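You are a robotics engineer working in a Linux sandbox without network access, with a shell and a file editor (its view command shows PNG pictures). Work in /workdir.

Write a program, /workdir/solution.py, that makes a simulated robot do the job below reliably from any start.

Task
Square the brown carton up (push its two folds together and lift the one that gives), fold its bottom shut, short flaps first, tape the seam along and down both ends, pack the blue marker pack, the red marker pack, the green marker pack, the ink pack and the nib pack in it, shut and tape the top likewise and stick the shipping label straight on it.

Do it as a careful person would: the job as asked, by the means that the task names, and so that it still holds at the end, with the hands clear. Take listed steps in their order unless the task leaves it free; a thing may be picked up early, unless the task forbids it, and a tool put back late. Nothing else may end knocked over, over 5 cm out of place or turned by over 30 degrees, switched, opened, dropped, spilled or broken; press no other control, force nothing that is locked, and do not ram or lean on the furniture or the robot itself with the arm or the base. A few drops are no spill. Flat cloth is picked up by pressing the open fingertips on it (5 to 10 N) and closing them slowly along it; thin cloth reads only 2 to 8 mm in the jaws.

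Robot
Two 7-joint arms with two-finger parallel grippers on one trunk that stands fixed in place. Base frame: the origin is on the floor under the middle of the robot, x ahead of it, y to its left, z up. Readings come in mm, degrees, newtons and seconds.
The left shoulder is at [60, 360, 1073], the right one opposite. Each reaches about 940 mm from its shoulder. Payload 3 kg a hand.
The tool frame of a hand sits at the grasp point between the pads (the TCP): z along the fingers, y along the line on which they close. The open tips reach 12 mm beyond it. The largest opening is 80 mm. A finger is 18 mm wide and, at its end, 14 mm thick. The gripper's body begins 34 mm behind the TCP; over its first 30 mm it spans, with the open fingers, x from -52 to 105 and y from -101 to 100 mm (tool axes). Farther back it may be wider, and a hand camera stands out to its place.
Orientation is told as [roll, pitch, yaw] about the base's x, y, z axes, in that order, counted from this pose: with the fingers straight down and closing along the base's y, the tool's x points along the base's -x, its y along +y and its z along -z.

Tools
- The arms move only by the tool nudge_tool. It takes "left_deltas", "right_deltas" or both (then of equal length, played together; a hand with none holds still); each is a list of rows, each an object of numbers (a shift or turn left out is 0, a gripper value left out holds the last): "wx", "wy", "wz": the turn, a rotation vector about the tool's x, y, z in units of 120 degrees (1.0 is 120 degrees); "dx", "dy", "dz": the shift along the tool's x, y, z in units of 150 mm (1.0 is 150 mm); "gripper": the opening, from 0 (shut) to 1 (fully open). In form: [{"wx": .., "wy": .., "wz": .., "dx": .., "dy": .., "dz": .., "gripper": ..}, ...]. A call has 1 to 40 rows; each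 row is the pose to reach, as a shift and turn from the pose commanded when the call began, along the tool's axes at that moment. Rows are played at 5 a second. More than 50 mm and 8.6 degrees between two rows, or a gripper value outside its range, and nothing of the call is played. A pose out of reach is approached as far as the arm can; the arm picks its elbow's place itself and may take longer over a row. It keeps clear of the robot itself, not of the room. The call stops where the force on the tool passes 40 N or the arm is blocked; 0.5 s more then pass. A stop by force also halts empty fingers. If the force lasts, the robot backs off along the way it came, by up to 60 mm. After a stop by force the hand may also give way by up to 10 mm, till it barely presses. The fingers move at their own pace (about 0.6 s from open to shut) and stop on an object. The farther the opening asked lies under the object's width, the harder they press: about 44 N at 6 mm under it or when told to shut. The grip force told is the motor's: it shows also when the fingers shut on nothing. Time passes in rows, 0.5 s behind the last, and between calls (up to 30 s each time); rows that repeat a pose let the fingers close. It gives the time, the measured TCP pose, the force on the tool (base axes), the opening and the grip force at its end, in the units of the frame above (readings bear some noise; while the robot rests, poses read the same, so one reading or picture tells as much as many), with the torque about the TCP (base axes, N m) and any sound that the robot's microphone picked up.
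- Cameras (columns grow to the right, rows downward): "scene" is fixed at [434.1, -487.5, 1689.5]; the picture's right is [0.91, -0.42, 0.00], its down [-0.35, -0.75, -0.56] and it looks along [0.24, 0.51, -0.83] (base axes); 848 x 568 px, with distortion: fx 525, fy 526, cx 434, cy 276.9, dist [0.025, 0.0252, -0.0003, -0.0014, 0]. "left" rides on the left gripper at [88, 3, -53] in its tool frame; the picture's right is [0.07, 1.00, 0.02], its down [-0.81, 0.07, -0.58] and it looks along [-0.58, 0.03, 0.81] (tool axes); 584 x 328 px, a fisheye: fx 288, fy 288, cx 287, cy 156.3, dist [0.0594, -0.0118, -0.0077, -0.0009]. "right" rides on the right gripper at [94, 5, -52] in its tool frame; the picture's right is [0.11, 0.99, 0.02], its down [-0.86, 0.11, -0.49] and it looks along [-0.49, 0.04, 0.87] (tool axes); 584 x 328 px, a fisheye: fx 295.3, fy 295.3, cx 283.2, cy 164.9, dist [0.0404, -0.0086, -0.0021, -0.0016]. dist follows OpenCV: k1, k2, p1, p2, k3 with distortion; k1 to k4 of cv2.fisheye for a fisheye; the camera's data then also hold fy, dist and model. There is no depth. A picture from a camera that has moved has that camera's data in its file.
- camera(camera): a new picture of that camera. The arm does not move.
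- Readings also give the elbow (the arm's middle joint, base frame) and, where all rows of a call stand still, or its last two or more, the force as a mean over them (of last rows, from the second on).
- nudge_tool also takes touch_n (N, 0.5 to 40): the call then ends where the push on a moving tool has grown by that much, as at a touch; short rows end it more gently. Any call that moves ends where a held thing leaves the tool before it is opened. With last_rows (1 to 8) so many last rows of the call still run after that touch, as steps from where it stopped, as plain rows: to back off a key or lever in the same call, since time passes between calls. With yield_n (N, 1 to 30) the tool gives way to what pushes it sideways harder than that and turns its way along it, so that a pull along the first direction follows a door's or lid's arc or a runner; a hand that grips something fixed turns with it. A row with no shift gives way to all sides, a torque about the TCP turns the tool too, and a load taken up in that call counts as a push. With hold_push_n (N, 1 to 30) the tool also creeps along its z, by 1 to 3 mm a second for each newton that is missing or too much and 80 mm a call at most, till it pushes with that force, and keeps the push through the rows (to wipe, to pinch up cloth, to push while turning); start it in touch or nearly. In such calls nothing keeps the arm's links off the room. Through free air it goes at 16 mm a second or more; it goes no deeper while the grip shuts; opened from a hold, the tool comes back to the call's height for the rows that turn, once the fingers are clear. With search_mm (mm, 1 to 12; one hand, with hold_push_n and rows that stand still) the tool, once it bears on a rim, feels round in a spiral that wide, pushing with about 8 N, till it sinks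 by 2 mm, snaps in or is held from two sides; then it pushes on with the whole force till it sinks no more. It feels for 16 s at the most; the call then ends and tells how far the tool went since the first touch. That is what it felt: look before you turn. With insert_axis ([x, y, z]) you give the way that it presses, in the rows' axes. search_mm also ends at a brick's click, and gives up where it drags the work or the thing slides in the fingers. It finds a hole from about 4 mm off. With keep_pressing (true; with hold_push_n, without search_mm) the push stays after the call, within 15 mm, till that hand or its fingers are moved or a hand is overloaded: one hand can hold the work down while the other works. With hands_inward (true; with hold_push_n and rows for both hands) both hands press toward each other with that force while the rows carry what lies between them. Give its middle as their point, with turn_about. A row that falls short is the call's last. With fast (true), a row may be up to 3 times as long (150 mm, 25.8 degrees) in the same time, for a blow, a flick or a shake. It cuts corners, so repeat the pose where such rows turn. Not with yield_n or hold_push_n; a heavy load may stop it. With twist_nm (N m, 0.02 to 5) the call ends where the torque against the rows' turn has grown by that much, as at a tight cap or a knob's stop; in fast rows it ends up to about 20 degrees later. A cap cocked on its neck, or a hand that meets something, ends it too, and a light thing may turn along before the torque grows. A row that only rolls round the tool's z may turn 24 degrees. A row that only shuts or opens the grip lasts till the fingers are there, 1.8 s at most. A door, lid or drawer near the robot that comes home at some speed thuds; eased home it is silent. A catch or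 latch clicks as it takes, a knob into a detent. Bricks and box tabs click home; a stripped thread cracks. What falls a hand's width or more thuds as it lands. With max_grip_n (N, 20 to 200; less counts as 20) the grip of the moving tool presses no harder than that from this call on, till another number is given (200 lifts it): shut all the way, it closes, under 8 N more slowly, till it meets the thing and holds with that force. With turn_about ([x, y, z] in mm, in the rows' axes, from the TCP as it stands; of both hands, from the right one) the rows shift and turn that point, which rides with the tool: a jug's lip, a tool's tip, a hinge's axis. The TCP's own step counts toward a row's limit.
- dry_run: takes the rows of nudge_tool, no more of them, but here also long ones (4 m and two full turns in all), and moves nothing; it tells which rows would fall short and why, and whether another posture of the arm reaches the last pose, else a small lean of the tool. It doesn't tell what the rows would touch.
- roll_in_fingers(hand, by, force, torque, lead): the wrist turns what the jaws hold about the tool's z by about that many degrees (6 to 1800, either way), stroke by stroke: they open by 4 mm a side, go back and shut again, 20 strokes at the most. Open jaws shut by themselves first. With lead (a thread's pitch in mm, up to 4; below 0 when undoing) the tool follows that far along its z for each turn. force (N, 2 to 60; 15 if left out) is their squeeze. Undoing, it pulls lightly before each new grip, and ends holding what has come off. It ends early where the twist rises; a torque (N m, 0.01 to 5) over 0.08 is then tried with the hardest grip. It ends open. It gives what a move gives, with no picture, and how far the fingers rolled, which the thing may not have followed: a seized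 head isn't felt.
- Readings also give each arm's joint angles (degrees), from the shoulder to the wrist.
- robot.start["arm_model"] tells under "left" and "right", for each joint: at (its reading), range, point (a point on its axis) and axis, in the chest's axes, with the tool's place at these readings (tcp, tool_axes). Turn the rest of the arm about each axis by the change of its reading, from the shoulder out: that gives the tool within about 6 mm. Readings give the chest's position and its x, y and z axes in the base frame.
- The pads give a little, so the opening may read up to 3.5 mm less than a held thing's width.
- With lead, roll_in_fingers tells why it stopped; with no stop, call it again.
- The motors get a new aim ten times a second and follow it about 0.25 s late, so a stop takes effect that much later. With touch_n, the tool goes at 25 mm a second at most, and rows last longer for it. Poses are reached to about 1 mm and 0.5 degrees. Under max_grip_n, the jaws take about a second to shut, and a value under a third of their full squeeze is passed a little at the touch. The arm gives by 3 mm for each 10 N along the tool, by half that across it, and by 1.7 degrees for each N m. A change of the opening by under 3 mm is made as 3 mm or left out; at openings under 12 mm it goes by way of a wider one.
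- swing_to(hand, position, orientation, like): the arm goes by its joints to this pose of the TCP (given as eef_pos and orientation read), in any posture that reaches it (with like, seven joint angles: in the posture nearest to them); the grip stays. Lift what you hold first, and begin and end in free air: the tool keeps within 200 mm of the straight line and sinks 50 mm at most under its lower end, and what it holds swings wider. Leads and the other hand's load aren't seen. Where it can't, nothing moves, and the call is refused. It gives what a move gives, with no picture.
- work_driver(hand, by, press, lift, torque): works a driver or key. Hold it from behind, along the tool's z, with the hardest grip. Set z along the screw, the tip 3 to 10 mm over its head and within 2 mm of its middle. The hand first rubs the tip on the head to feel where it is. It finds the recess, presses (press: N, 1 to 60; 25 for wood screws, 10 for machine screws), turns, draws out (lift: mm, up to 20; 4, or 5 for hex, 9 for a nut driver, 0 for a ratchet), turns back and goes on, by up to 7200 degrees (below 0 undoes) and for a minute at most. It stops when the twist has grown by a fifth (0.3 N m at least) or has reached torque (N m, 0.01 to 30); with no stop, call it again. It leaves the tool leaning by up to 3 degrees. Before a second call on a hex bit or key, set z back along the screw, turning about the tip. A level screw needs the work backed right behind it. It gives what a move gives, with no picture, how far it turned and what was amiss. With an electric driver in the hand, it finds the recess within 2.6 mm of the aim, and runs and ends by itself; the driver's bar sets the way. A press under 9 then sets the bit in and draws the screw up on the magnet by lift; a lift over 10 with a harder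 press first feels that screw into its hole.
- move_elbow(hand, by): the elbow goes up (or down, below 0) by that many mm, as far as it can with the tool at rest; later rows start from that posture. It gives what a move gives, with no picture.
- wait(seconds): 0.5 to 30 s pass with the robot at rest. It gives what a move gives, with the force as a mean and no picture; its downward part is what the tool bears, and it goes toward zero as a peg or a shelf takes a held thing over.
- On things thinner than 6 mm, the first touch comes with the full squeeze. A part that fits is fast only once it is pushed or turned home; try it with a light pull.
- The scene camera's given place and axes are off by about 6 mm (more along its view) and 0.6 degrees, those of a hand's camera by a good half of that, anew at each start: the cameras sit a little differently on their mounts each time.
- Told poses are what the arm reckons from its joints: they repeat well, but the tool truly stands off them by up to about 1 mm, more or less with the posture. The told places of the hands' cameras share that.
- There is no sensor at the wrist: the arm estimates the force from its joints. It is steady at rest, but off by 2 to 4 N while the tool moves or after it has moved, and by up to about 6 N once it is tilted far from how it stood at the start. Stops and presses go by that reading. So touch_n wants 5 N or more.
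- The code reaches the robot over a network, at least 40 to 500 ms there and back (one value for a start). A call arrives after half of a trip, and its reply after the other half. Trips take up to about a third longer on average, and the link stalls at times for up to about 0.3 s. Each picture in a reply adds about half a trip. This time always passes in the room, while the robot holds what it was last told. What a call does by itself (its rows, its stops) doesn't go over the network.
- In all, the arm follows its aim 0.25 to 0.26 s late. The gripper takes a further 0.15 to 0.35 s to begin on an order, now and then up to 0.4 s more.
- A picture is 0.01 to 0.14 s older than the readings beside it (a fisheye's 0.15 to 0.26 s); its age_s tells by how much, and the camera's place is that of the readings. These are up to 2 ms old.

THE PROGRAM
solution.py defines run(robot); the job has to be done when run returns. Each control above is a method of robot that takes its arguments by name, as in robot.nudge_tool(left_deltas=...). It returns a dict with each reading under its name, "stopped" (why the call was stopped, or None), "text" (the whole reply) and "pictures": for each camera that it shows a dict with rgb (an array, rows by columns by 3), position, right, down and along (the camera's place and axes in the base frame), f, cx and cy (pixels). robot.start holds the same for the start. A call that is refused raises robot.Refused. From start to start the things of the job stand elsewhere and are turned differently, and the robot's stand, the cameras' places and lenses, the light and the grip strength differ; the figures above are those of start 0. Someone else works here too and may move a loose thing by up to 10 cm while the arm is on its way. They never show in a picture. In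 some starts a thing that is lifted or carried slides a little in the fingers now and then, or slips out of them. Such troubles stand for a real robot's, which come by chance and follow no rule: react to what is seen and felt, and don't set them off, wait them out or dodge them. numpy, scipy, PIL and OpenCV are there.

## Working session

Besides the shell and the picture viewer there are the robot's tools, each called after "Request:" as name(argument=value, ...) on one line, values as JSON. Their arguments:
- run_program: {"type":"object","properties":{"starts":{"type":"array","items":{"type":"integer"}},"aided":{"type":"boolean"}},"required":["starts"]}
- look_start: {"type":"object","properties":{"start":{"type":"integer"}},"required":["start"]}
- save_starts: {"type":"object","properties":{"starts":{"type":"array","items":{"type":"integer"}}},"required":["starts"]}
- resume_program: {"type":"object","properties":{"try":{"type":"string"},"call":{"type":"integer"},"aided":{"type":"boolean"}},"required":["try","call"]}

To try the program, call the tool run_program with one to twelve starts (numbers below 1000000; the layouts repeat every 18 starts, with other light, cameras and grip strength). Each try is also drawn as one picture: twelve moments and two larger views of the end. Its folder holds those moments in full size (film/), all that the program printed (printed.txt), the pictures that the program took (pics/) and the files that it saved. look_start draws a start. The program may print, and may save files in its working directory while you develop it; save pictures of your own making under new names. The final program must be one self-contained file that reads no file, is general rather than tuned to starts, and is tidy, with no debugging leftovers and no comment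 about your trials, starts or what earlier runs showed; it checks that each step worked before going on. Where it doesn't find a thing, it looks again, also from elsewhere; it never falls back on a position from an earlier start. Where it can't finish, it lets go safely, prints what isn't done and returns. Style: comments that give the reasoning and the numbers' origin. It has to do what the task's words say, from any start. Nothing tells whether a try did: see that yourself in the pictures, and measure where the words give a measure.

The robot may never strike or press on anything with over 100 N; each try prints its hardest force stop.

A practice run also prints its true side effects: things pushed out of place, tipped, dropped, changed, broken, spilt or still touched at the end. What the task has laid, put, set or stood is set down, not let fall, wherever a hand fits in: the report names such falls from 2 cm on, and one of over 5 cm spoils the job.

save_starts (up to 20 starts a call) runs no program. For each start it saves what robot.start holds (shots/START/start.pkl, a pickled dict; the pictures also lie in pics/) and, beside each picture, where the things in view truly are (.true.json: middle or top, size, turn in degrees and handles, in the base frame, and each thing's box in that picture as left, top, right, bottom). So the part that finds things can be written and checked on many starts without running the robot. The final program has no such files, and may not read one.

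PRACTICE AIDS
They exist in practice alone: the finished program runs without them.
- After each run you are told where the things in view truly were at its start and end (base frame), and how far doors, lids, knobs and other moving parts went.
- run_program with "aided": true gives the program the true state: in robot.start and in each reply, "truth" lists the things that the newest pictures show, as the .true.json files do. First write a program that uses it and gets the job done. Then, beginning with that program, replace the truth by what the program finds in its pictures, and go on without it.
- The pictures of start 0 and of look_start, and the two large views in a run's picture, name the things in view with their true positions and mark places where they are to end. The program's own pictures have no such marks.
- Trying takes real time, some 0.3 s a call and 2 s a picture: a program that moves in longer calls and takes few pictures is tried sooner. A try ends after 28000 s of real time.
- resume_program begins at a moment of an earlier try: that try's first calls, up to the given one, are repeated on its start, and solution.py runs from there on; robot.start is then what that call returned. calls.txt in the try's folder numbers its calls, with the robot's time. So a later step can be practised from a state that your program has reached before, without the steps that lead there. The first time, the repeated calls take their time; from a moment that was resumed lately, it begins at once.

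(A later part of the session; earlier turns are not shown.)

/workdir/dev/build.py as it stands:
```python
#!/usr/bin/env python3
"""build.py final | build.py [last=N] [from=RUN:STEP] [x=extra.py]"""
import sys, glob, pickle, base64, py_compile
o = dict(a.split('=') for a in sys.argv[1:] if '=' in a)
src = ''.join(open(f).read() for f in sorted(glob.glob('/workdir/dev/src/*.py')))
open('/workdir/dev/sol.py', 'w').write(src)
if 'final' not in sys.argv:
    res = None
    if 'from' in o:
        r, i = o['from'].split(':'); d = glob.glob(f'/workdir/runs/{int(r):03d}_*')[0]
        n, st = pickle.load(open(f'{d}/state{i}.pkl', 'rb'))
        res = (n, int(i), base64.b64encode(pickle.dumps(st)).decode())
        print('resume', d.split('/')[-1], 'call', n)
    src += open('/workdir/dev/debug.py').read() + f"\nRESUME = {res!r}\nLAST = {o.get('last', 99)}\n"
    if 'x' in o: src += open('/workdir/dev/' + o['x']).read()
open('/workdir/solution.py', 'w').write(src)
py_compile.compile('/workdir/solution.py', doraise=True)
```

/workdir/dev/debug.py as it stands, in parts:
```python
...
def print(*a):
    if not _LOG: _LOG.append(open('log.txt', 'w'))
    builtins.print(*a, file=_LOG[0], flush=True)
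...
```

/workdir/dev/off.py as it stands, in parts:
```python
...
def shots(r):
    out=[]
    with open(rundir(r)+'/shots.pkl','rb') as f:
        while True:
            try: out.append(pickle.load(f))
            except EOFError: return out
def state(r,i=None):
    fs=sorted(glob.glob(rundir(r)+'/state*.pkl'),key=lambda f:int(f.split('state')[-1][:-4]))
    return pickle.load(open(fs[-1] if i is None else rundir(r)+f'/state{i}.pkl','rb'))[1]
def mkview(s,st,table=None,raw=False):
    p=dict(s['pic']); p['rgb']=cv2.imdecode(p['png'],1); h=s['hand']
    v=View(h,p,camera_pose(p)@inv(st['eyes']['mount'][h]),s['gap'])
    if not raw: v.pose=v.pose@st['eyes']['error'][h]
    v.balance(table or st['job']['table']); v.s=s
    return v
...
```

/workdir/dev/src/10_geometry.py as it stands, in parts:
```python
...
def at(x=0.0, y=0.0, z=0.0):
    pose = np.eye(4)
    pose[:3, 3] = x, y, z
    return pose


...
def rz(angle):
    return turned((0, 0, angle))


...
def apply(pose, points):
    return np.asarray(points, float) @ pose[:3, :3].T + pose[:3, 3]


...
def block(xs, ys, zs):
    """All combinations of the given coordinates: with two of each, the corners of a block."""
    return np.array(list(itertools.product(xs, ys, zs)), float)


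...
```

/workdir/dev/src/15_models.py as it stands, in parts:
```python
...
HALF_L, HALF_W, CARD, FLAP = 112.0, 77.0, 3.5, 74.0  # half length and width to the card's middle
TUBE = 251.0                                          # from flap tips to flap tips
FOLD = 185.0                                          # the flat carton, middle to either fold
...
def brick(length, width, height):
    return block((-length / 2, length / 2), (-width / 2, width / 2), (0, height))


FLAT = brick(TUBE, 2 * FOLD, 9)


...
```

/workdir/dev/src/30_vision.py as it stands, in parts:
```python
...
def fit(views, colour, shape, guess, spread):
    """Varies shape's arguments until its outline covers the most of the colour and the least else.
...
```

View /workdir/tmp/m.png

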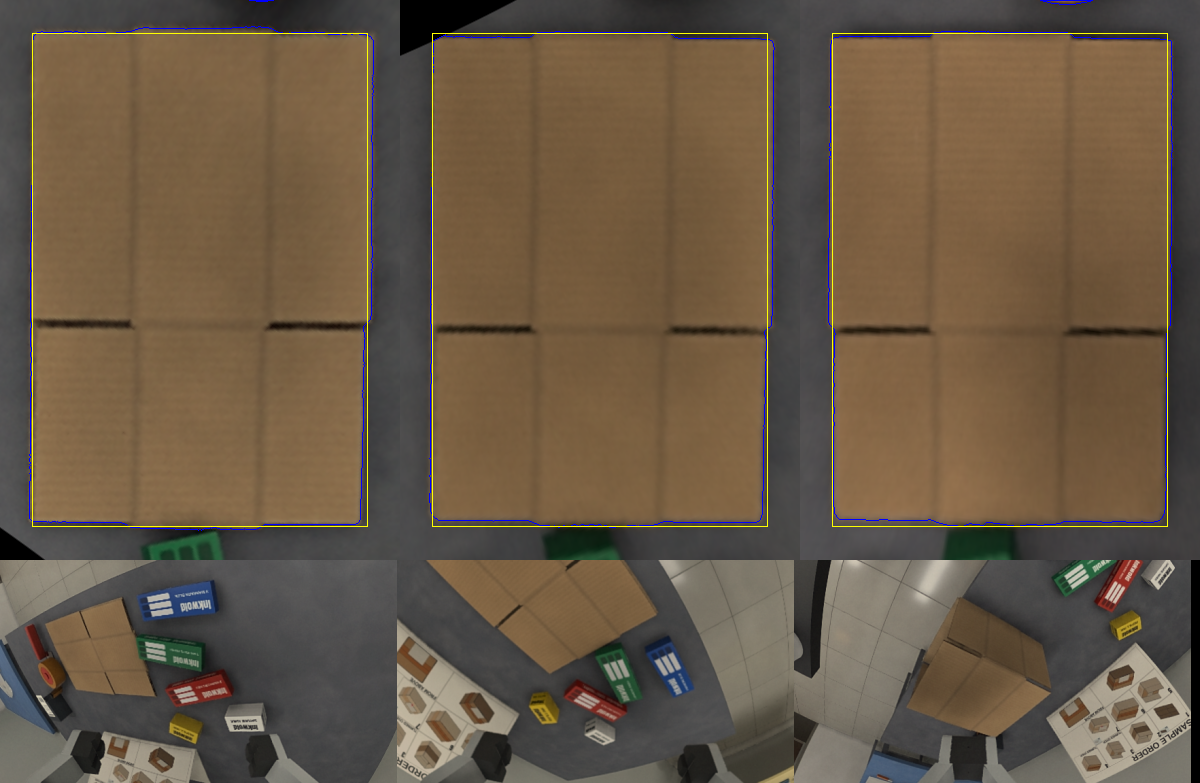

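```bash
cd /workdir && python3 - <<'E'
f='dev/src/15_models.py'; s=open(f).read()
s=s.replace("FLAT = brick(TUBE, 2 * FOLD, 9)\n","""# The flat carton, its bottom flaps toward -x: the walls, the back flaps on top and the front flaps below.
FLAT = [block((-50.5, 50.5), (-FOLD, FOLD), (2, 8)), block((-TUBE / 2, TUBE / 2), (2.5 - FOLD, 35), (8, 11)),
        block((-TUBE / 2, TUBE / 2), (0, FOLD - 2.5), (CARD,)), block((-122, 122), (0, FOLD - 2.5), (9,))]
""")
open(f,'w').write(s)
E
cat > dev/t1.py <<'E'
from off import *
S=shots(50); st=state(50); V=[mkview(s,st) for s in S]
sh=lambda x,y,w,z:[apply(at(x,y,z)@rz(w),p) for p in FLAT]
for vs in (V[:10],V[:10:2],V[1:10:2],V[10:12]): print(fit(vs,'brown',sh,np.array([693,-7,-3,740.]),np.array([4,4,1,6])))
E
dev/build.py; python3 dev/t1.py; for r in 032 033 036 037; do grep -E ' e \[' runs/${r}_start4/log.txt | cut -c1-150; done
```

```text
(array([693. ,  -7.4,  -2.4, 745.5]), np.float64(0.9787497501361371))
(array([692.9,  -7.1,  -2.5, 745.3]), np.float64(0.971771451838319))
(array([692.9,  -7.6,  -2.5, 746. ]), np.float64(0.9806869870324633))
(array([692.3,  -7.2,  -2.5, 745.4]), np.float64(0.983514057118717))
5 x756 e [-0.4 -0.4 -0.1] F [ 0.6 -0.4 -6.2] T [0.42, -0.03, 0.15] gap 22.1 | 89 854.0  
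6 x752 e [-0.4 -0.2  0.3] F [-0.1  1.3 -7.9] T [0.65, 0.13, 0.01] gap 22.1 | 89 854.0  
7 x749 e [ 0.9 -0.4  0.6] F [ 0.2  0.  -7.9] T [0.57, -0.22, -0.04] gap 22.1 | 89 854.0  
8 x746 e [0.6 0.  1. ] F [ 4.6  0.2 -7.8] T [0.56, -0.64, 0.01] gap 22.1 | 89 854.0  
9 z890 e [ 0.7 -0.2  1.3] F [ 1.6  1.4 -7.9] T [0.35, -0.57, -0.29] gap 22.1 | 89 879.0  
10 z915 e [0.  0.4 1. ] F [ 3.4  1.9 -7.5] T [0.5, -0.65, -0.06] gap 22.1 | 89 904.0 ['heard: rip'] 
12 edge e [ 0.1 -0.3  1. ] F [ 1.3  1.8 -5.6] T [0.5, -0.01, 0.18] gap 22.1 | 89 916.0  
13 top e [-0.2 -0.1  2.4] F [ 0.4  2.3 -0.6] T [0.71, 0.18, 0.0] gap 22.1 | 89 918.0 ['heard: rip, rip'] 
1 top e [0.5 0.3 2.4] F [3.  1.4 7.9] T [0.75, 0.24, 0.18] gap 22.1 | 90 918.0 ['heard: rip'] 
5 top e [0.8 0.3 2.3] F [ 2.8  3.  10.5] T [0.66, 0.28, 0.05] gap 22.1 | 90 918.0 ['heard: rip, rip'] 
6 top e [ 0.9 -0.1  2. ] F [ 2.1  2.7 12.1] T [0.49, 0.43, 0.13] gap 22.1 | 90 918.0 ['heard: rip, rip'] 
7 top e [0.3 0.8 0.7] F [0.3 1.6 9.5] T [0.26, 0.78, 0.01] gap 22.1 | 89 915.0 ['heard: rip'] 
11 a20 e [ 0.9 -0.2  0.4] F [0.9 0.9 6. ] T [0.63, -0.19, 0.16] gap 22.1 | 90 914.0  
12 a40 e [ 0.4 -0.7 -2.9] F [-0.9  0.9 -5.8] T [0.39, 0.18, 0.0] gap 22.1 | 89 908.0  
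13 a60 e [ 0.3 -1.  -3.3] F [-0.2  1.5 -5.8] T [0.28, 0.24, 0.05] gap 22.1 | 89 905.0  
15 z915 e [ 0.  -0.3 -3.2] F [ 0.5  1.5 -5.2] T [0.24, 0.29, 0.24] gap 22.1 | 89 898.0  
16 z890 e [ 0.6 -0.7 -3.1] F [ 0.   1.4 -4.4] T [0.13, 0.12, 0.13] gap 22.1 | 89 873.0  
17 z865 e [ 0.5 -1.3 -2.9] F [-1.5  0.9 -7.3] T [0.53, 0.35, 0.02] gap 22.1 | 89 848.0  
3 x504 e [-0.4  0.5 -0.1] F [-1.5  1.  -6.6] T [0.29, 0.14, -0.07] gap 22.1 | 90 898.0  
4 x506 e [-0.7  0.  -0.6] F [-3.1  2.2 -7.1] T [0.32, 0.26, -0.13] gap 22.1 | 90 897.0  
5 x508 e [-1.8  0.2 -0.6] F [-4.8  1.8 -7.6] T [0.39, 0.51, -0.23] gap 22.1 | 90 896.0  
6 down e [-1.1  0.2 -0.2] F [-3.4  1.9 -4.5] T [0.27, 0.64, 0.09] gap 22.1 | 90 869.0 ['heard: rip'] 
7 down e [-1.2  0.4  0. ] F [-4.3  0.3 -5.2] T [0.37, 0.54, -0.15] gap 22.1 | 90 842.0  
8 a55 e [-1.2  0.2 -0.1] F [-5.   0.1 -7. ] T [0.37, 0.56, -0.42] gap 22.1 | 90 841.0  
9 a50 e [-1.2  0.5  0.1] F [-3.5  1.4 -7.9] T [0.51, 0.64, -0.14] gap 22.1 | 90 842.0  
10 a46 e [-0.8  0.4 -0.6] F [-2.7  1.2 -7.5] T [0.42, 0.47, 0.0] gap 22.1 | 90 841.0  
11 a42 e [-0.9 -0.1 -0.5] F [-4.5  0.3 -7.8] T [0.39, 0.55, -0.18] gap 22.1 | 90 842.0 ['heard: snap'] 
12 a38 e [-1.1  0.3 -0.2] F [-5.8  0.  -8. ] T [0.42, 0.62, -0.3] gap 22.1 | 89 842.0  
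13 a34 e [-2.7  0.9  0.5] F [-9.5  0.8 -4.1] T [0.59, 0.71, -0.03] gap 22.1 | 90 843.0  
14 a30 e [-3.2  1.1  1.5] F [-15.   -0.4   1. ] T [0.46, 0.74, -0.36] gap 22.1 | 90 844.0  
15 away e [-0.2 -0.3  0.2] F [ 0.3  1.4 -6.8] T [0.53, 0.28, 0.1] gap 22.1 | 90 844.0  
3 x511 e [-1.9  0.7 -0.7] F [-5.1  1.1 -6.9] T [0.37, 0.75, -0.04] gap 22.1 | 90 896.0 ['heard: rip'] 
4 down905 e [-1.6  0.4 -0.8] F [-3.8  2.3 -6.3] T [0.41, 0.78, -0.11] gap 22.1 | 90 887.0  
5 down895 e [-1.8  0.4 -0.1] F [-3.4  0.4 -5.8] T [0.37, 0.6, 0.11] gap 22.1 | 90 878.0 ['heard: rip'] 
6 down885 e [-1.1  0.4 -0.1] F [-4.6  1.9 -5. ] T [0.28, 0.87, 0.0] gap 22.1 | 90 867.0  
7 down875 e [-1.8  0.7 -0.7] F [-4.6  2.  -6.7] T [0.33, 0.51, -0.11] gap 22.1 | 90 857.0 ['heard: rip'] 
8 down865 e [-1.4  1.  -0.4] F [-5.4  1.8 -5.6] T [0.39, 0.52, -0.09] gap 22.1 | 90 847.0  
9 down855 e [-1.3  0.5 -0.6] F [-4.6  1.1 -5.7] T [0.33, 0.86, -0.06] gap 22.1 | 90 837.0  
10 down845 e [-1.3 -0.2 -0.7] F [-4.5  1.5 -5.5] T [0.38, 0.69, -0.01] gap 22.1 | 90 827.0  
11 down835 e [-1.6  0.2 -0.7] F [-4.3  1.2 -3.3] T [0.07, 0.44, 0.02] gap 22.1 | 90 817.0  
12 a50 e [-1.3  0.4 -1.1] F [-4.9 -0.1 -7.2] T [0.34, 0.67, -0.19] gap 22.1 | 90 817.0  
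13 a46 e [-2.8  0.5 -0.4] F [-8.5  1.  -6.6] T [0.68, 0.5, -0.05] gap 22.1 | 90 818.0  
14 a44 e [-4.2  0.6 -0.4] F [-15.    0.2  -3.6] T [0.64, 0.52, -0.13] gap 22.1 | 90 818.0  
15 a42 e [-5.3  1.7 -0.4] F [-18.9  -1.5   0.9] T [0.46, 0.62, -0.13] gap 22.1 | 90 818.0  
16 a40 e [-5.8  1.3  0.3] F [-21.5  -0.1   3.1] T [0.37, 0.73, -0.13] gap 22.1 | 90 818.0  
17 away e [ 0.1  0.5 -0.7] F [ 0.7  2.1 -7.6] T [0.59, 0.22, 0.18] gap 22.1 | 90 842.0  
```

```bash
cd /workdir && ls dev dev/src runs | head -100
```

```text
dev:
build.py
debug.py
exp1.py
exp2.py
exp3.py
exp4.py
exp5.py
kin.py
l.sh
lay.py
lib.py
log.sh
mk.sh
mont.py
off.py
see.sh
sol.py
src
t1.py
tools.py
x.py

dev/src:
10_geometry.py
15_models.py
20_arms.py
30_vision.py
40_poses.py
50_job.py

runs:
002_start15
003_start6
004_start4
005_start4
006_start4
007_start4
008_start4
009_start4
010_start4
011_start4
012_start4
013_start4
014_start4
015_start4
016_start4
017_start4
018_start4
019_start4
020_start4
021_start4
022_start4
023_start4
024_start4
025_start4
026_start4
027_start4
028_start4
029_start4
030_start4
031_start4
032_start4
033_start4
034_start4
035_start4
036_start4
037_start4
038_start4
039_start4
040_start4
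041_start4
042_start4
043_start4
044_start4
045_start4
046_start4
048_start42
049_start42
050_start42
```

```bash
cd /workdir && cat dev/src/10_geometry.py dev/src/15_models.py dev/src/20_arms.py
```

```text
"""Squares a flat carton up, shuts and tapes its bottom, packs it, shuts, tapes and labels its top.

Lengths are in mm, angles in degrees, forces in N. A pose is a 4 x 4 matrix, so that
`box @ at(0, 0, 50) @ DOWN` reads: 50 mm over the box's foot, fingers straight down.
"""
import itertools

import cv2
import numpy as np
from scipy.optimize import least_squares, minimize
from scipy.spatial.transform import Rotation


# ------------------------------------------------------------------------------------ geometry

def at(x=0.0, y=0.0, z=0.0):
    pose = np.eye(4)
    pose[:3, 3] = x, y, z
    return pose


def turned(vector):
    pose = np.eye(4)
    pose[:3, :3] = cv2.Rodrigues(np.radians(np.array(vector, float)))[0]
    return pose


def rx(angle):
    return turned((angle, 0, 0))


def ry(angle):
    return turned((0, angle, 0))


def rz(angle):
    return turned((0, 0, angle))


def sin(angle):
    return np.sin(np.radians(angle))


def cos(angle):
    return np.cos(np.radians(angle))


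def wrap(angle, period=360):
    return (angle + period / 2) % period - period / 2


def bearing(vector):
    return np.degrees(np.arctan2(vector[1], vector[0]))


def place(pose):
    return pose[:3, 3]


def yaw(pose):
    return bearing(pose[:, 0])


def turn_of(pose):
    return Rotation.from_matrix(pose[:3, :3]).as_rotvec(degrees=True)


def apply(pose, points):
    return np.asarray(points, float) @ pose[:3, :3].T + pose[:3, 3]


def blend(a, b, share):
    """The pose that lies this share of the straight way, and of the shortest turn, from a to b."""
    return at(*(place(b) - place(a)) * share) @ a @ turned(turn_of(inv(a) @ b) * share)


def block(xs, ys, zs):
    """All combinations of the given coordinates: with two of each, the corners of a block."""
    return np.array(list(itertools.product(xs, ys, zs)), float)


inv, norm = np.linalg.inv, np.linalg.norm
DOWN = ry(180)  # fingers down, closing along y, the hand's camera toward -x
DOWNWARD = np.array([0.0, 0.0, -1.0])
SIDE = {'left': 1, 'right': -1}


class Setback(Exception):
    """A step did not go as planned."""


# ------------------------------------------------------------------------- sizes of the things

# The erected carton. Its frame stands on the table under its middle; x runs along the seam.
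HALF_L, HALF_W, CARD, FLAP = 112.0, 77.0, 3.5, 74.0  # half length and width to the card's middle
TUBE = 251.0                                          # from flap tips to flap tips
FOLD = 185.0                                          # the flat carton, middle to either fold

# The tape gun as it lies on its side: x toward its nose, z up, origin under its middle.
HUB = np.array([(38.5 + 36 * cos(a), 10.5 + 36 * sin(a), 54) for a in range(0, 360, 15)])
HANDLE = block((-154, -30), (-29, -5), (15, 43))
GUN = [block((-14, 91), (-42, 63), (0, 58)), block((91, 154), (-63, -10), (0, 55)), block((-154, -14), (-29, -5), (0, 43))]

# The label's frame lies in its middle; its end toward -x sticks out of the feeder.
LABEL = block((-57, 57), (-38, 38), (0,))
FEEDER = block((-33, 87), (-60, 60), (-75, 0))

# Each pack's colour and nominal size; the true size, some percent off, is measured.
PACKS = {'blue marker pack': ('blue', (150, 53, 22)), 'red marker pack': ('red', (150, 53, 22)),
         'green marker pack': ('green', (150, 53, 22)), 'ink pack': ('yellow', (76, 43, 41)),
         'nib pack': ('white', (76, 43, 41))}


def brick(length, width, height):
    return block((-length / 2, length / 2), (-width / 2, width / 2), (0, height))


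# The flat carton, its bottom flaps toward -x: the walls, the back flaps on top and the front flaps below.
FLAT = [block((-50.5, 50.5), (-FOLD, FOLD), (2, 8)), block((-TUBE / 2, TUBE / 2), (2.5 - FOLD, 35), (8, 11)),
        block((-TUBE / 2, TUBE / 2), (0, FOLD - 2.5), (CARD,)), block((-122, 122), (0, FOLD - 2.5), (9,))]


def lying_tube(angle):
    """The carton on its front wall, its side walls raised by this angle. Origin under that wall."""
    return np.vstack([block((-TUBE / 2, TUBE / 2), np.array((-113.5, 113.5)) - k * 2 * HALF_W * cos(angle),
                            (k * (2 * HALF_W * sin(angle) + CARD),)) for k in (0, 1)])


def standing_box(hinge, longs, shorts, skew=0.0):
    """The standing carton up to the long flaps' hinges, and its upper flaps. Their angles count
    inward from upright and are given for the -y and +y, and for the -x and +x flap."""
    leaf = lambda half: block((-half, half), (-CARD / 2, CARD / 2), (0, FLAP))
    parts = [brick(2 * HALF_L + CARD, 2 * HALF_W + CARD, hinge - 2)]
    parts += [apply(at(0, s * HALF_W, hinge) @ rx(s * angle), leaf(110)) for s, angle in zip((-1, 1), longs)]
    parts += [apply(at(s * HALF_L, 0, hinge - CARD) @ ry(-s * angle) @ rz(90), leaf(74)) for s, angle in zip((-1, 1), shorts)]
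    return [part + part[:, 1:2] * (sin(skew), cos(skew) - 1, 0) for part in parts]


# Height of the long flaps' hinges: upside down on its open top flaps, and upright on its shut bottom.
HINGE_BOTTOM, HINGE_TOP = 177.0, 106.0


# ---------------------------------------------------------------------------------------- arms

class Arms:
    """Turns poses in the base frame into the rows of nudge_tool, and keeps the latest readings."""

    def __init__(self, robot):
        self.robot = robot
        self.reply = robot.start
        self.aim = {hand: self.pose(hand) for hand in SIDE}
        self.heard = ''

    def pose(self, hand):
        roll, pitch, heading = self.reply[hand + '_orientation']
        return at(*self.reply[hand + '_eef_pos']) @ rz(heading) @ ry(pitch) @ rx(roll) @ DOWN

    def gap(self, hand):
        return self.reply[hand + '_finger_gap']

    def force(self, hand):
        return np.array(self.reply[hand + '_wrist_force'], float)

    def lag(self, hand):
        """How far the hand is held off its aim. The arm is a spring, so this tells of contact
        without the drift of the force reading."""
        return place(self.pose(hand)) - place(self.aim[hand])

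    def move(self, ways, step=40, turn=8, settle=0, **options):
        """ways: for each hand a stop or a list of stops; a stop is a pose, or (pose, opening).
        Both hands pass their n-th stops together. step and turn are the most a row may take."""
        ways = {hand: way if isinstance(way, list) else [way] for hand, way in ways.items()}
        rows, last = [], {hand: self.aim[hand] for hand in ways}
        for n in range(max(map(len, ways.values()))):
            stops = {hand: way[min(n, len(way) - 1)] for hand, way in ways.items()}
            stops = {hand: s if isinstance(s, tuple) else (s, None) for hand, s in stops.items()}
            legs = [inv(last[hand]) @ pose for hand, (pose, _) in stops.items()]
            count = 1 + int(max(max(norm(place(leg)) / step, norm(turn_of(leg)) / turn) for leg in legs))
            rows += [{hand: (blend(last[hand], pose, (k + 1) / count), gap) for hand, (pose, gap) in stops.items()}
                     for k in range(count)]
            last = {hand: pose for hand, (pose, _) in stops.items()}
        rows += rows[-1:] * settle
        for first in range(0, len(rows), 40):
            self._play(rows[first:first + 40], options)

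    def _play(self, rows, options):
        deltas = {hand + '_deltas': [self._delta(hand, *row[hand]) for row in rows] for hand in rows[0]}
        self.reply = self.robot.nudge_tool(**deltas, **options)
        text = self.reply['text']
        self.heard += ' '.join(line for line in text.splitlines() if line.startswith('heard'))
        why = self.reply['stopped'] or ('out of reach' if 'out of reach' in text else None)
        for hand, (pose, _) in rows[-1].items():
            self.aim[hand] = self.pose(hand) if why else pose
        if why:
            raise Setback(f'the arm stopped ({why})')

    def _delta(self, hand, pose, gap):
        leg = inv(self.aim[hand]) @ pose
        delta = dict(zip(('dx', 'dy', 'dz', 'wx', 'wy', 'wz'), np.r_[place(leg) / 150, turn_of(leg) / 120].tolist()))
        if gap is not None:
            delta['gripper'] = float(np.clip(gap / 80, 0, 1))
        return delta

    def grip(self, hand, gap, **options):
        self.move({hand: (self.aim[hand], gap)}, settle=3, **options)
        return self.gap(hand)

    def held_off(self, hand, direction):
        return -self.lag(hand) @ direction

    def press(self, hand, direction, depth, most):
        """Goes on until something holds the hand this far off its aim (about 2 N for each mm)."""
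        gone = 0
        while (missing := depth - self.held_off(hand, direction)) > 0.7:
            if gone > most:
                raise Setback('found nothing to press on')
            self.move({hand: at(*direction * missing) @ self.aim[hand]}, step=4, settle=2)
            gone += missing


def spare_reach(hand, pose):
    """How much farther the arm could stretch. By the arm model the wrist lies 207 mm behind the
    TCP and 88 mm to one side, and gets no farther than 719 mm from the shoulder."""
    x, y, z = apply(inv(pose), (60, 360 * SIDE[hand], 1073))
    return 719 - np.hypot(np.hypot(x, y) - 88, z + 207)


def hand_points(pose, gap):
    """Points on the fingers, the palm, the box beside it, the camera and the flange."""
    fingers = [block((-9, 0, 9), (s * gap / 2, s * (gap / 2 + thick)), (z,))
               for s in (1, -1) for z, thick in ((12, 14), (-7, 17), (-22, 26))]
    return apply(pose, np.vstack(fingers + [
        block((-20, 20), range(-100, 101, 20), (-34, -95)), block((-52,), (-16, 16), (-44,)),
        block((75, 110), (-12, 12), (-48, -82)), block((-45, 0, 45), (-45, 0, 45), (-110, -160))]))


def clearance(points, obstacles):
    """The least distance of the points from the obstacles (pose, corners of a block); below 0 inside."""
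    least = np.inf
    for pose, corners in obstacles:
        local = apply(inv(pose), points)
        out = np.maximum(corners.min(0) - local, local - corners.max(0))
        least = min(least, (norm(np.maximum(out, 0), axis=1) + np.minimum(out.max(1), 0)).min())
    return least


def surface(corners):
    """Points at most 20 mm apart on the edges of a block."""
    low, high = corners.min(0), corners.max(0)
    points = block(*(np.linspace(a, b, 2 + int((b - a) / 20)) for a, b in zip(low, high)))
    return points[((points == low) | (points == high)).sum(1) > 1]
```

```bash
cd /workdir && cat dev/src/30_vision.py dev/src/40_poses.py
```

```text
# -------------------------------------------------------------------------------------- vision

# Middle and half width of the hue, and the saturation of an edge pixel that is half table.
HUES = {'brown': (29, 16, 0.27), 'red': (0, 18, 0.42), 'green': (138, 35, 0.27),
        'blue': (219, 30, 0.33), 'yellow': (50, 13, 0.5)}


def camera_pose(picture):
    pose = at(*picture['position'])
    axes = np.column_stack([picture[key] for key in ('right', 'down', 'along')])
    pose[:3, :3] = Rotation.from_matrix(axes).as_matrix()
    return pose


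def ramp(value, width):
    return np.clip(0.5 + value / width, 0, 1).astype(np.float32)


def filled(shape, outlines):
    """A mask with the convex hull of each set of picture points filled in."""
    mask = np.zeros(shape, np.uint8)
    for points in outlines:
        cv2.fillConvexPoly(mask, cv2.convexHull(np.round(points * 16).astype(np.int32)), 1, shift=4)
    return mask


def sheet(xs, ys, z):
    """A level grid of points, x along its columns and y along its rows."""
    return np.dstack(np.broadcast_arrays(*np.meshgrid(xs, ys), float(z)))


class View:
    """One picture of a hand's fisheye camera."""

    def __init__(self, hand, picture, tool, gap):
        self.hand, self.rgb, self.pose = hand, picture['rgb'].astype(np.float32), camera_pose(picture)
        self.lens = np.array([[picture['f'], 0, picture['cx']], [0, picture['fy'], picture['cy']], [0, 0, 1]])
        self.dist = np.array(picture['dist'], float)
        fingers = [np.vstack([block((-12, 12), (s * (gap / 2 - 5), s * (gap / 2 + 20)), (16,)),
                              block((-16, 16), (s * (gap / 2 - 5), s * (gap / 2 + 40)), (-25,))]) for s in (1, -1)]
        self.clear = 1 - filled(self.rgb.shape[:2], [self.pixels(apply(tool, f)) for f in fingers]).astype(np.float32)

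    def pixels(self, points):
        x, y, z = np.moveaxis(apply(inv(self.pose), points), -1, 0)
        off = np.hypot(x, y) + 1e-9
        angle = np.arctan2(off, z)
        scale = angle * np.polyval(np.r_[self.dist[::-1], 1], np.minimum(angle, 1.3) ** 2) / off
        return np.stack([x * scale, y * scale], -1) * np.diag(self.lens)[:2] + self.lens[:2, 2]

    def sample(self, layer, points):
        return cv2.remap(layer, self.pixels(points).astype(np.float32), None, cv2.INTER_LINEAR)

    def balance(self, table):
        """Scales the colours so that the grey table top reads 1: that takes out light and colour cast."""
        ground = sheet(range(540, 950, 10), range(-550, 550, 10), table)
        seen = self.sample(self.rgb, ground)[self.sample(self.clear, ground) > 0.99]
        grey = seen[seen[:, 0] < 1.25 * seen[:, 2]]
        self.rgb = self.rgb / np.median(grey if len(grey) > 50 else self.rgb.reshape(-1, 3), axis=0)

    def evidence(self, colour):
        """+1 where the picture has this colour, -1 where it has not, 0 behind the hand's own fingers."""
        hue, saturation, value = cv2.split(cv2.cvtColor(cv2.GaussianBlur(self.rgb, (0, 0), 0.6), cv2.COLOR_RGB2HSV))
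        if colour == 'white':
            mask = ramp(value - 1.7, 0.8) * ramp(0.28 - saturation, 0.1)
        else:
            middle, width, least = HUES[colour]
            mask = ramp(saturation - least, 0.25) * ramp(width - abs(wrap(hue - middle)), 6)
        # Print is enclosed by the thing's own colour, so small holes are filled.
        outlines, nesting = cv2.findContours((mask > 0.5).astype(np.uint8), cv2.RETR_CCOMP, cv2.CHAIN_APPROX_SIMPLE)
        for n, outline in enumerate(outlines):
            if nesting[0, n, 3] >= 0 and colour != 'brown':
                cv2.drawContours(mask, [outline], 0, 1, cv2.FILLED)
        return (2 * mask - 1) * self.clear


def from_above(views, colour, points):
    """The mean evidence of the views at these points."""
    seen = sum(view.sample(view.clear, points) for view in views)
    return sum(view.sample(view.evidence(colour), points) for view in views) / np.maximum(seen, 1)


def search(views, colour, parts, floor, xs, ys, yaws):
    """Slides the thing's plan over the views. The best pose has the colour inside and none around."""
    cell = 3
    xs, ys = np.arange(*xs, cell), np.arange(*ys, cell)
    plan = from_above(views, colour, sheet(xs, ys, floor + np.vstack(parts)[:, 2].mean()))
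    half = int(norm(np.vstack(parts)[:, :2], axis=1).max() / cell) + 8
    found = []
    for angle in yaws:
        inside = filled((2 * half + 1,) * 2, [apply(rz(angle), part)[:, :2] / cell + half for part in parts])
        around = cv2.dilate(inside, None, iterations=7) - cv2.dilate(inside, None, iterations=2)
        match = cv2.filter2D(plan, -1, inside / inside.sum() - around / around.sum())
        _, best, _, (column, row) = cv2.minMaxLoc(match)
        found.append((best, xs[column], ys[row], angle))
    return max(found)[1:]


def fit(views, colour, shape, guess, spread):
    """Varies shape's arguments until its outline covers the most of the colour and the least else.
    shape gives convex parts in the base frame; spread is the first step of each argument.
    Returns the arguments and the mean evidence within the outline (1 is a full match)."""
    points = np.vstack(shape(*guess))
    middle = (points.min(0) + points.max(0)) / 2
    reach = norm(points - middle, axis=1).max() + 4 * max(spread)
    crops = []
    for view in views:  # redrawn as by a pinhole camera aimed at the thing, so straight edges stay straight
        ray = middle - place(view.pose)
        camera = at(*place(view.pose)) @ rz(bearing(ray)) @ ry(np.degrees(np.arccos(ray[2] / norm(ray)))) @ rz(20)
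        half = int(500 * min(reach / norm(ray), 0.8))
        grid = np.arange(-half, half + 1)
        crop = view.sample(view.evidence(colour), apply(camera, sheet(grid, grid, 500)))
        if crop.any():
            crops.append((inv(camera), half, crop))

    def covered(steps):
        parts = shape(*guess + steps * spread)
        for to_camera, half, crop in crops:
            outlines = [500 * p[:, :2] / p[:, 2:] + half for p in (apply(to_camera, part) for part in parts)]
            yield crop[filled(crop.shape, outlines).view(bool)]

    steps = np.zeros(len(guess))
    for size in (1, -0.5, 0.2):
        simplex = np.vstack([steps, steps + size * np.eye(len(steps))])
        steps = minimize(lambda s: -sum(float(c.sum()) for c in covered(s)), steps, method='Nelder-Mead',
                         options={'initial_simplex': simplex, 'xatol': abs(size) / 12, 'fatol': np.inf}).x
    inside = np.concatenate([[0], *covered(steps)])
    return guess + steps * spread, inside.sum() / max(np.count_nonzero(inside), 200)


def mount_errors(views, height):
    """The cameras sit a few mm off their told places. Rays to the same detail from several views
    have to meet; this gives the shift and turn of each camera that makes them do so."""
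    ground = sheet(range(450, 1100), range(-600, 600), height)
    sift, details = cv2.SIFT_create(600, contrastThreshold=0.012, enable_precise_upscale=True), []
    for view in views:  # in plans of the table the details stand the same way up in all views
        grey = np.clip(110 * np.sqrt(view.sample(view.rgb, ground).mean(2)), 0, 255).astype(np.uint8)
        usable = cv2.erode((view.sample(view.clear, ground) > 0.99).astype(np.uint8), None, iterations=12)
        spots = {spot.pt: cv2.KeyPoint(*spot.pt, spot.size, 0, 0, spot.octave) for spot in sift.detect(grey, usable)}
        spots, looks = sift.compute(grey, [spot for spot in spots.values() if spot.size < 14])
        details.append((np.array([(*spot.pt, 0) for spot in spots]).reshape(-1, 3) + ground[0, 0], looks))
    pairs = []
    for (i, (here, a)), (j, (there, b)) in itertools.combinations(enumerate(details), 2):
        if len(here) and len(there):
            near = (norm(here[:, None] - there, axis=2) < 70).astype(np.uint8)
            pairs += [(i, j, *here[m[0].queryIdx], *there[m[0].trainIdx]) for m in cv2.BFMatcher().knnMatch(a, b, 2, near)
                      if len(m) == 2 and m[0].distance < min(0.75 * m[1].distance, 260)]
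    if len(pairs) < 60:
        raise Setback('too few details to check the cameras by')
    pairs = np.array(pairs)

    def errors(x):
        return {hand: at(*x[6 * n:6 * n + 3] * 3) @ turned(x[6 * n + 3:6 * n + 6] * 0.35) for n, hand in enumerate(SIDE)}

    def misses(x, limit):
        error = errors(x)
        change = np.array([view.pose @ error[view.hand] @ inv(view.pose) for view in views])
        eyes, rays = np.array([place(view.pose) for view in views]), []
        for index, points in ((pairs[:, 0].astype(int), pairs[:, 2:5]), (pairs[:, 1].astype(int), pairs[:, 5:])):
            rays += [np.einsum('nij,nj->ni', change[index, :3, :3], p) + change[index, :3, 3] for p in (eyes[index], points)]
        across = np.cross(rays[1] - rays[0], rays[3] - rays[2])
        miss = np.sum((rays[2] - rays[0]) * across, 1) / norm(across, axis=1)
        # False pairs count no more than limit. x is in units of the told error and is itself kept small.
        return np.r_[miss / np.hypot(1, miss / limit), 0.7 * x]

    x = np.zeros(12)
    for limit in (4, 1.5, 0.7):
        x = least_squares(misses, x, args=(limit,)).x
    return errors(x)


def near_edge(views, table):
    """The table's near edge, as a pose with x pointing onto the table: the sharpest long step from
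    the lighter floor to the dark top."""
    found = []
    for angle in range(-14, 15):
        ground = apply(at(500, 0, 0) @ rz(angle), sheet(range(-120, 120, 2), range(-400, 400, 8), table))
        steps = []
        for view in views:
            light = np.log(view.sample(view.rgb[..., 2], ground) + 0.1)
            light[view.sample(view.clear, ground) < 0.99] = np.nan
            steps.append(np.clip(light[:, :-3] - light[:, 3:], -0.15, 0.15))
        profile = np.nansum(steps, axis=(0, 1))
        found.append((profile.max(), angle, 2 * profile.argmax() - 117))
    _, angle, x = max(found)
    return at(500, 0, table) @ rz(angle) @ at(x)


class Eyes:
    def __init__(self, robot, arms):
        self.robot, self.arms = robot, arms
        self.mount = {hand: inv(arms.pose(hand)) @ camera_pose(robot.start['pictures'][hand]) for hand in SIDE}
        self.error = {hand: at() for hand in SIDE}

    def viewpoint(self, hand, attitude, target, distance):
        """The hand's pose, turned as given, from which its camera looks at target."""
        return at(*target - apply(attitude @ self.mount[hand], (0, 0, distance))) @ attitude

    def shoot(self, hand, table):
        view = View(hand, self.robot.camera(camera=hand)['pictures'][hand], self.arms.pose(hand), self.arms.gap(hand))
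        view.pose = view.pose @ self.error[hand]
        view.balance(table)
        return view


# ------------------------------------------------------------- hand poses, in each thing's frame

def squaring_poses(angle, squeeze, sink=0.0):
    """Both hands at the flat carton's folds, the right fold lifted till the walls stand at angle.

    Only the pads have friction, so the right hand is open and lifts with the pad of its outer
    finger. The left one is shut and leans out of the rising wall's way; the carton is walked to
    the right meanwhile, which keeps that hand's camera over the ground that the flat carton had.
    """
    walk = np.interp(angle, (20, 50, 85), (0, 45, 125))
    lean = np.interp(angle, (35, 85), (7, 33))
    left = at(0, FOLD - squeeze / 2 - walk, 1.3 + 18 * sin(lean)) @ rx(-lean) @ rz(-90) @ DOWN @ at(9, 0, -12)
    fold = (150 - FOLD - 150 * cos(angle) - CARD * sin(angle) + squeeze / 2 - walk, 2.3 + 150 * sin(angle) - sink)
    return {'left': left, 'right': at(0, *fold) @ rx(5) @ DOWN @ at(0, 40, -12)}


def top_pinch(hinge, along, side):
    """Fingers 26 mm down over an upright long flap, the camera toward the nearer end."""
    return at(along, side * HALF_W, hinge + FLAP - 26) @ rz(180 if along > 0 else 0) @ DOWN


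def side_pinch(hinge, side, angle, back=0.0):
    """Fingers along the hinge, on the near end of a long flap. Rolling the hand folds the flap
    without a sideways push, which would slide the light carton away."""
    return at(9 - 110 - back, side * HALF_W, hinge) @ rx(side * angle) @ at(z=62) @ ry(-80) @ DOWN


def short_flap_stroke(hinge, end, across):
    """Shut fingers come from outside and carry a short flap to about 125 degrees; it springs back
    to half of that. The camera hangs outside the long flap that the fingers are nearer to."""
    attitude = ry(end * 30) @ rz(-np.sign(across) * 90) @ DOWN @ at(z=-12)
    way = [(-45, 140), (-40, 58)] + [(58 * sin(a) - 2 * cos(a) - 12 + a * 0.25, 58 * cos(a) + 9 * sin(a)) for a in range(0, 91, 15)]
    return [at(end * (HALF_L - inward), across, hinge - CARD + up) @ attitude for inward, up in way + [(42, -13)]]


def hold_shorts(hinge, tilt=0.0, out=54.0, up=1.0):
    """The open hand on both short flaps. Tilted, its near finger is down and the far one still up."""
    return at(-out, -40, hinge - CARD + up) @ ry(-tilt) @ rz(90) @ DOWN @ at(0, -54, -12)
```

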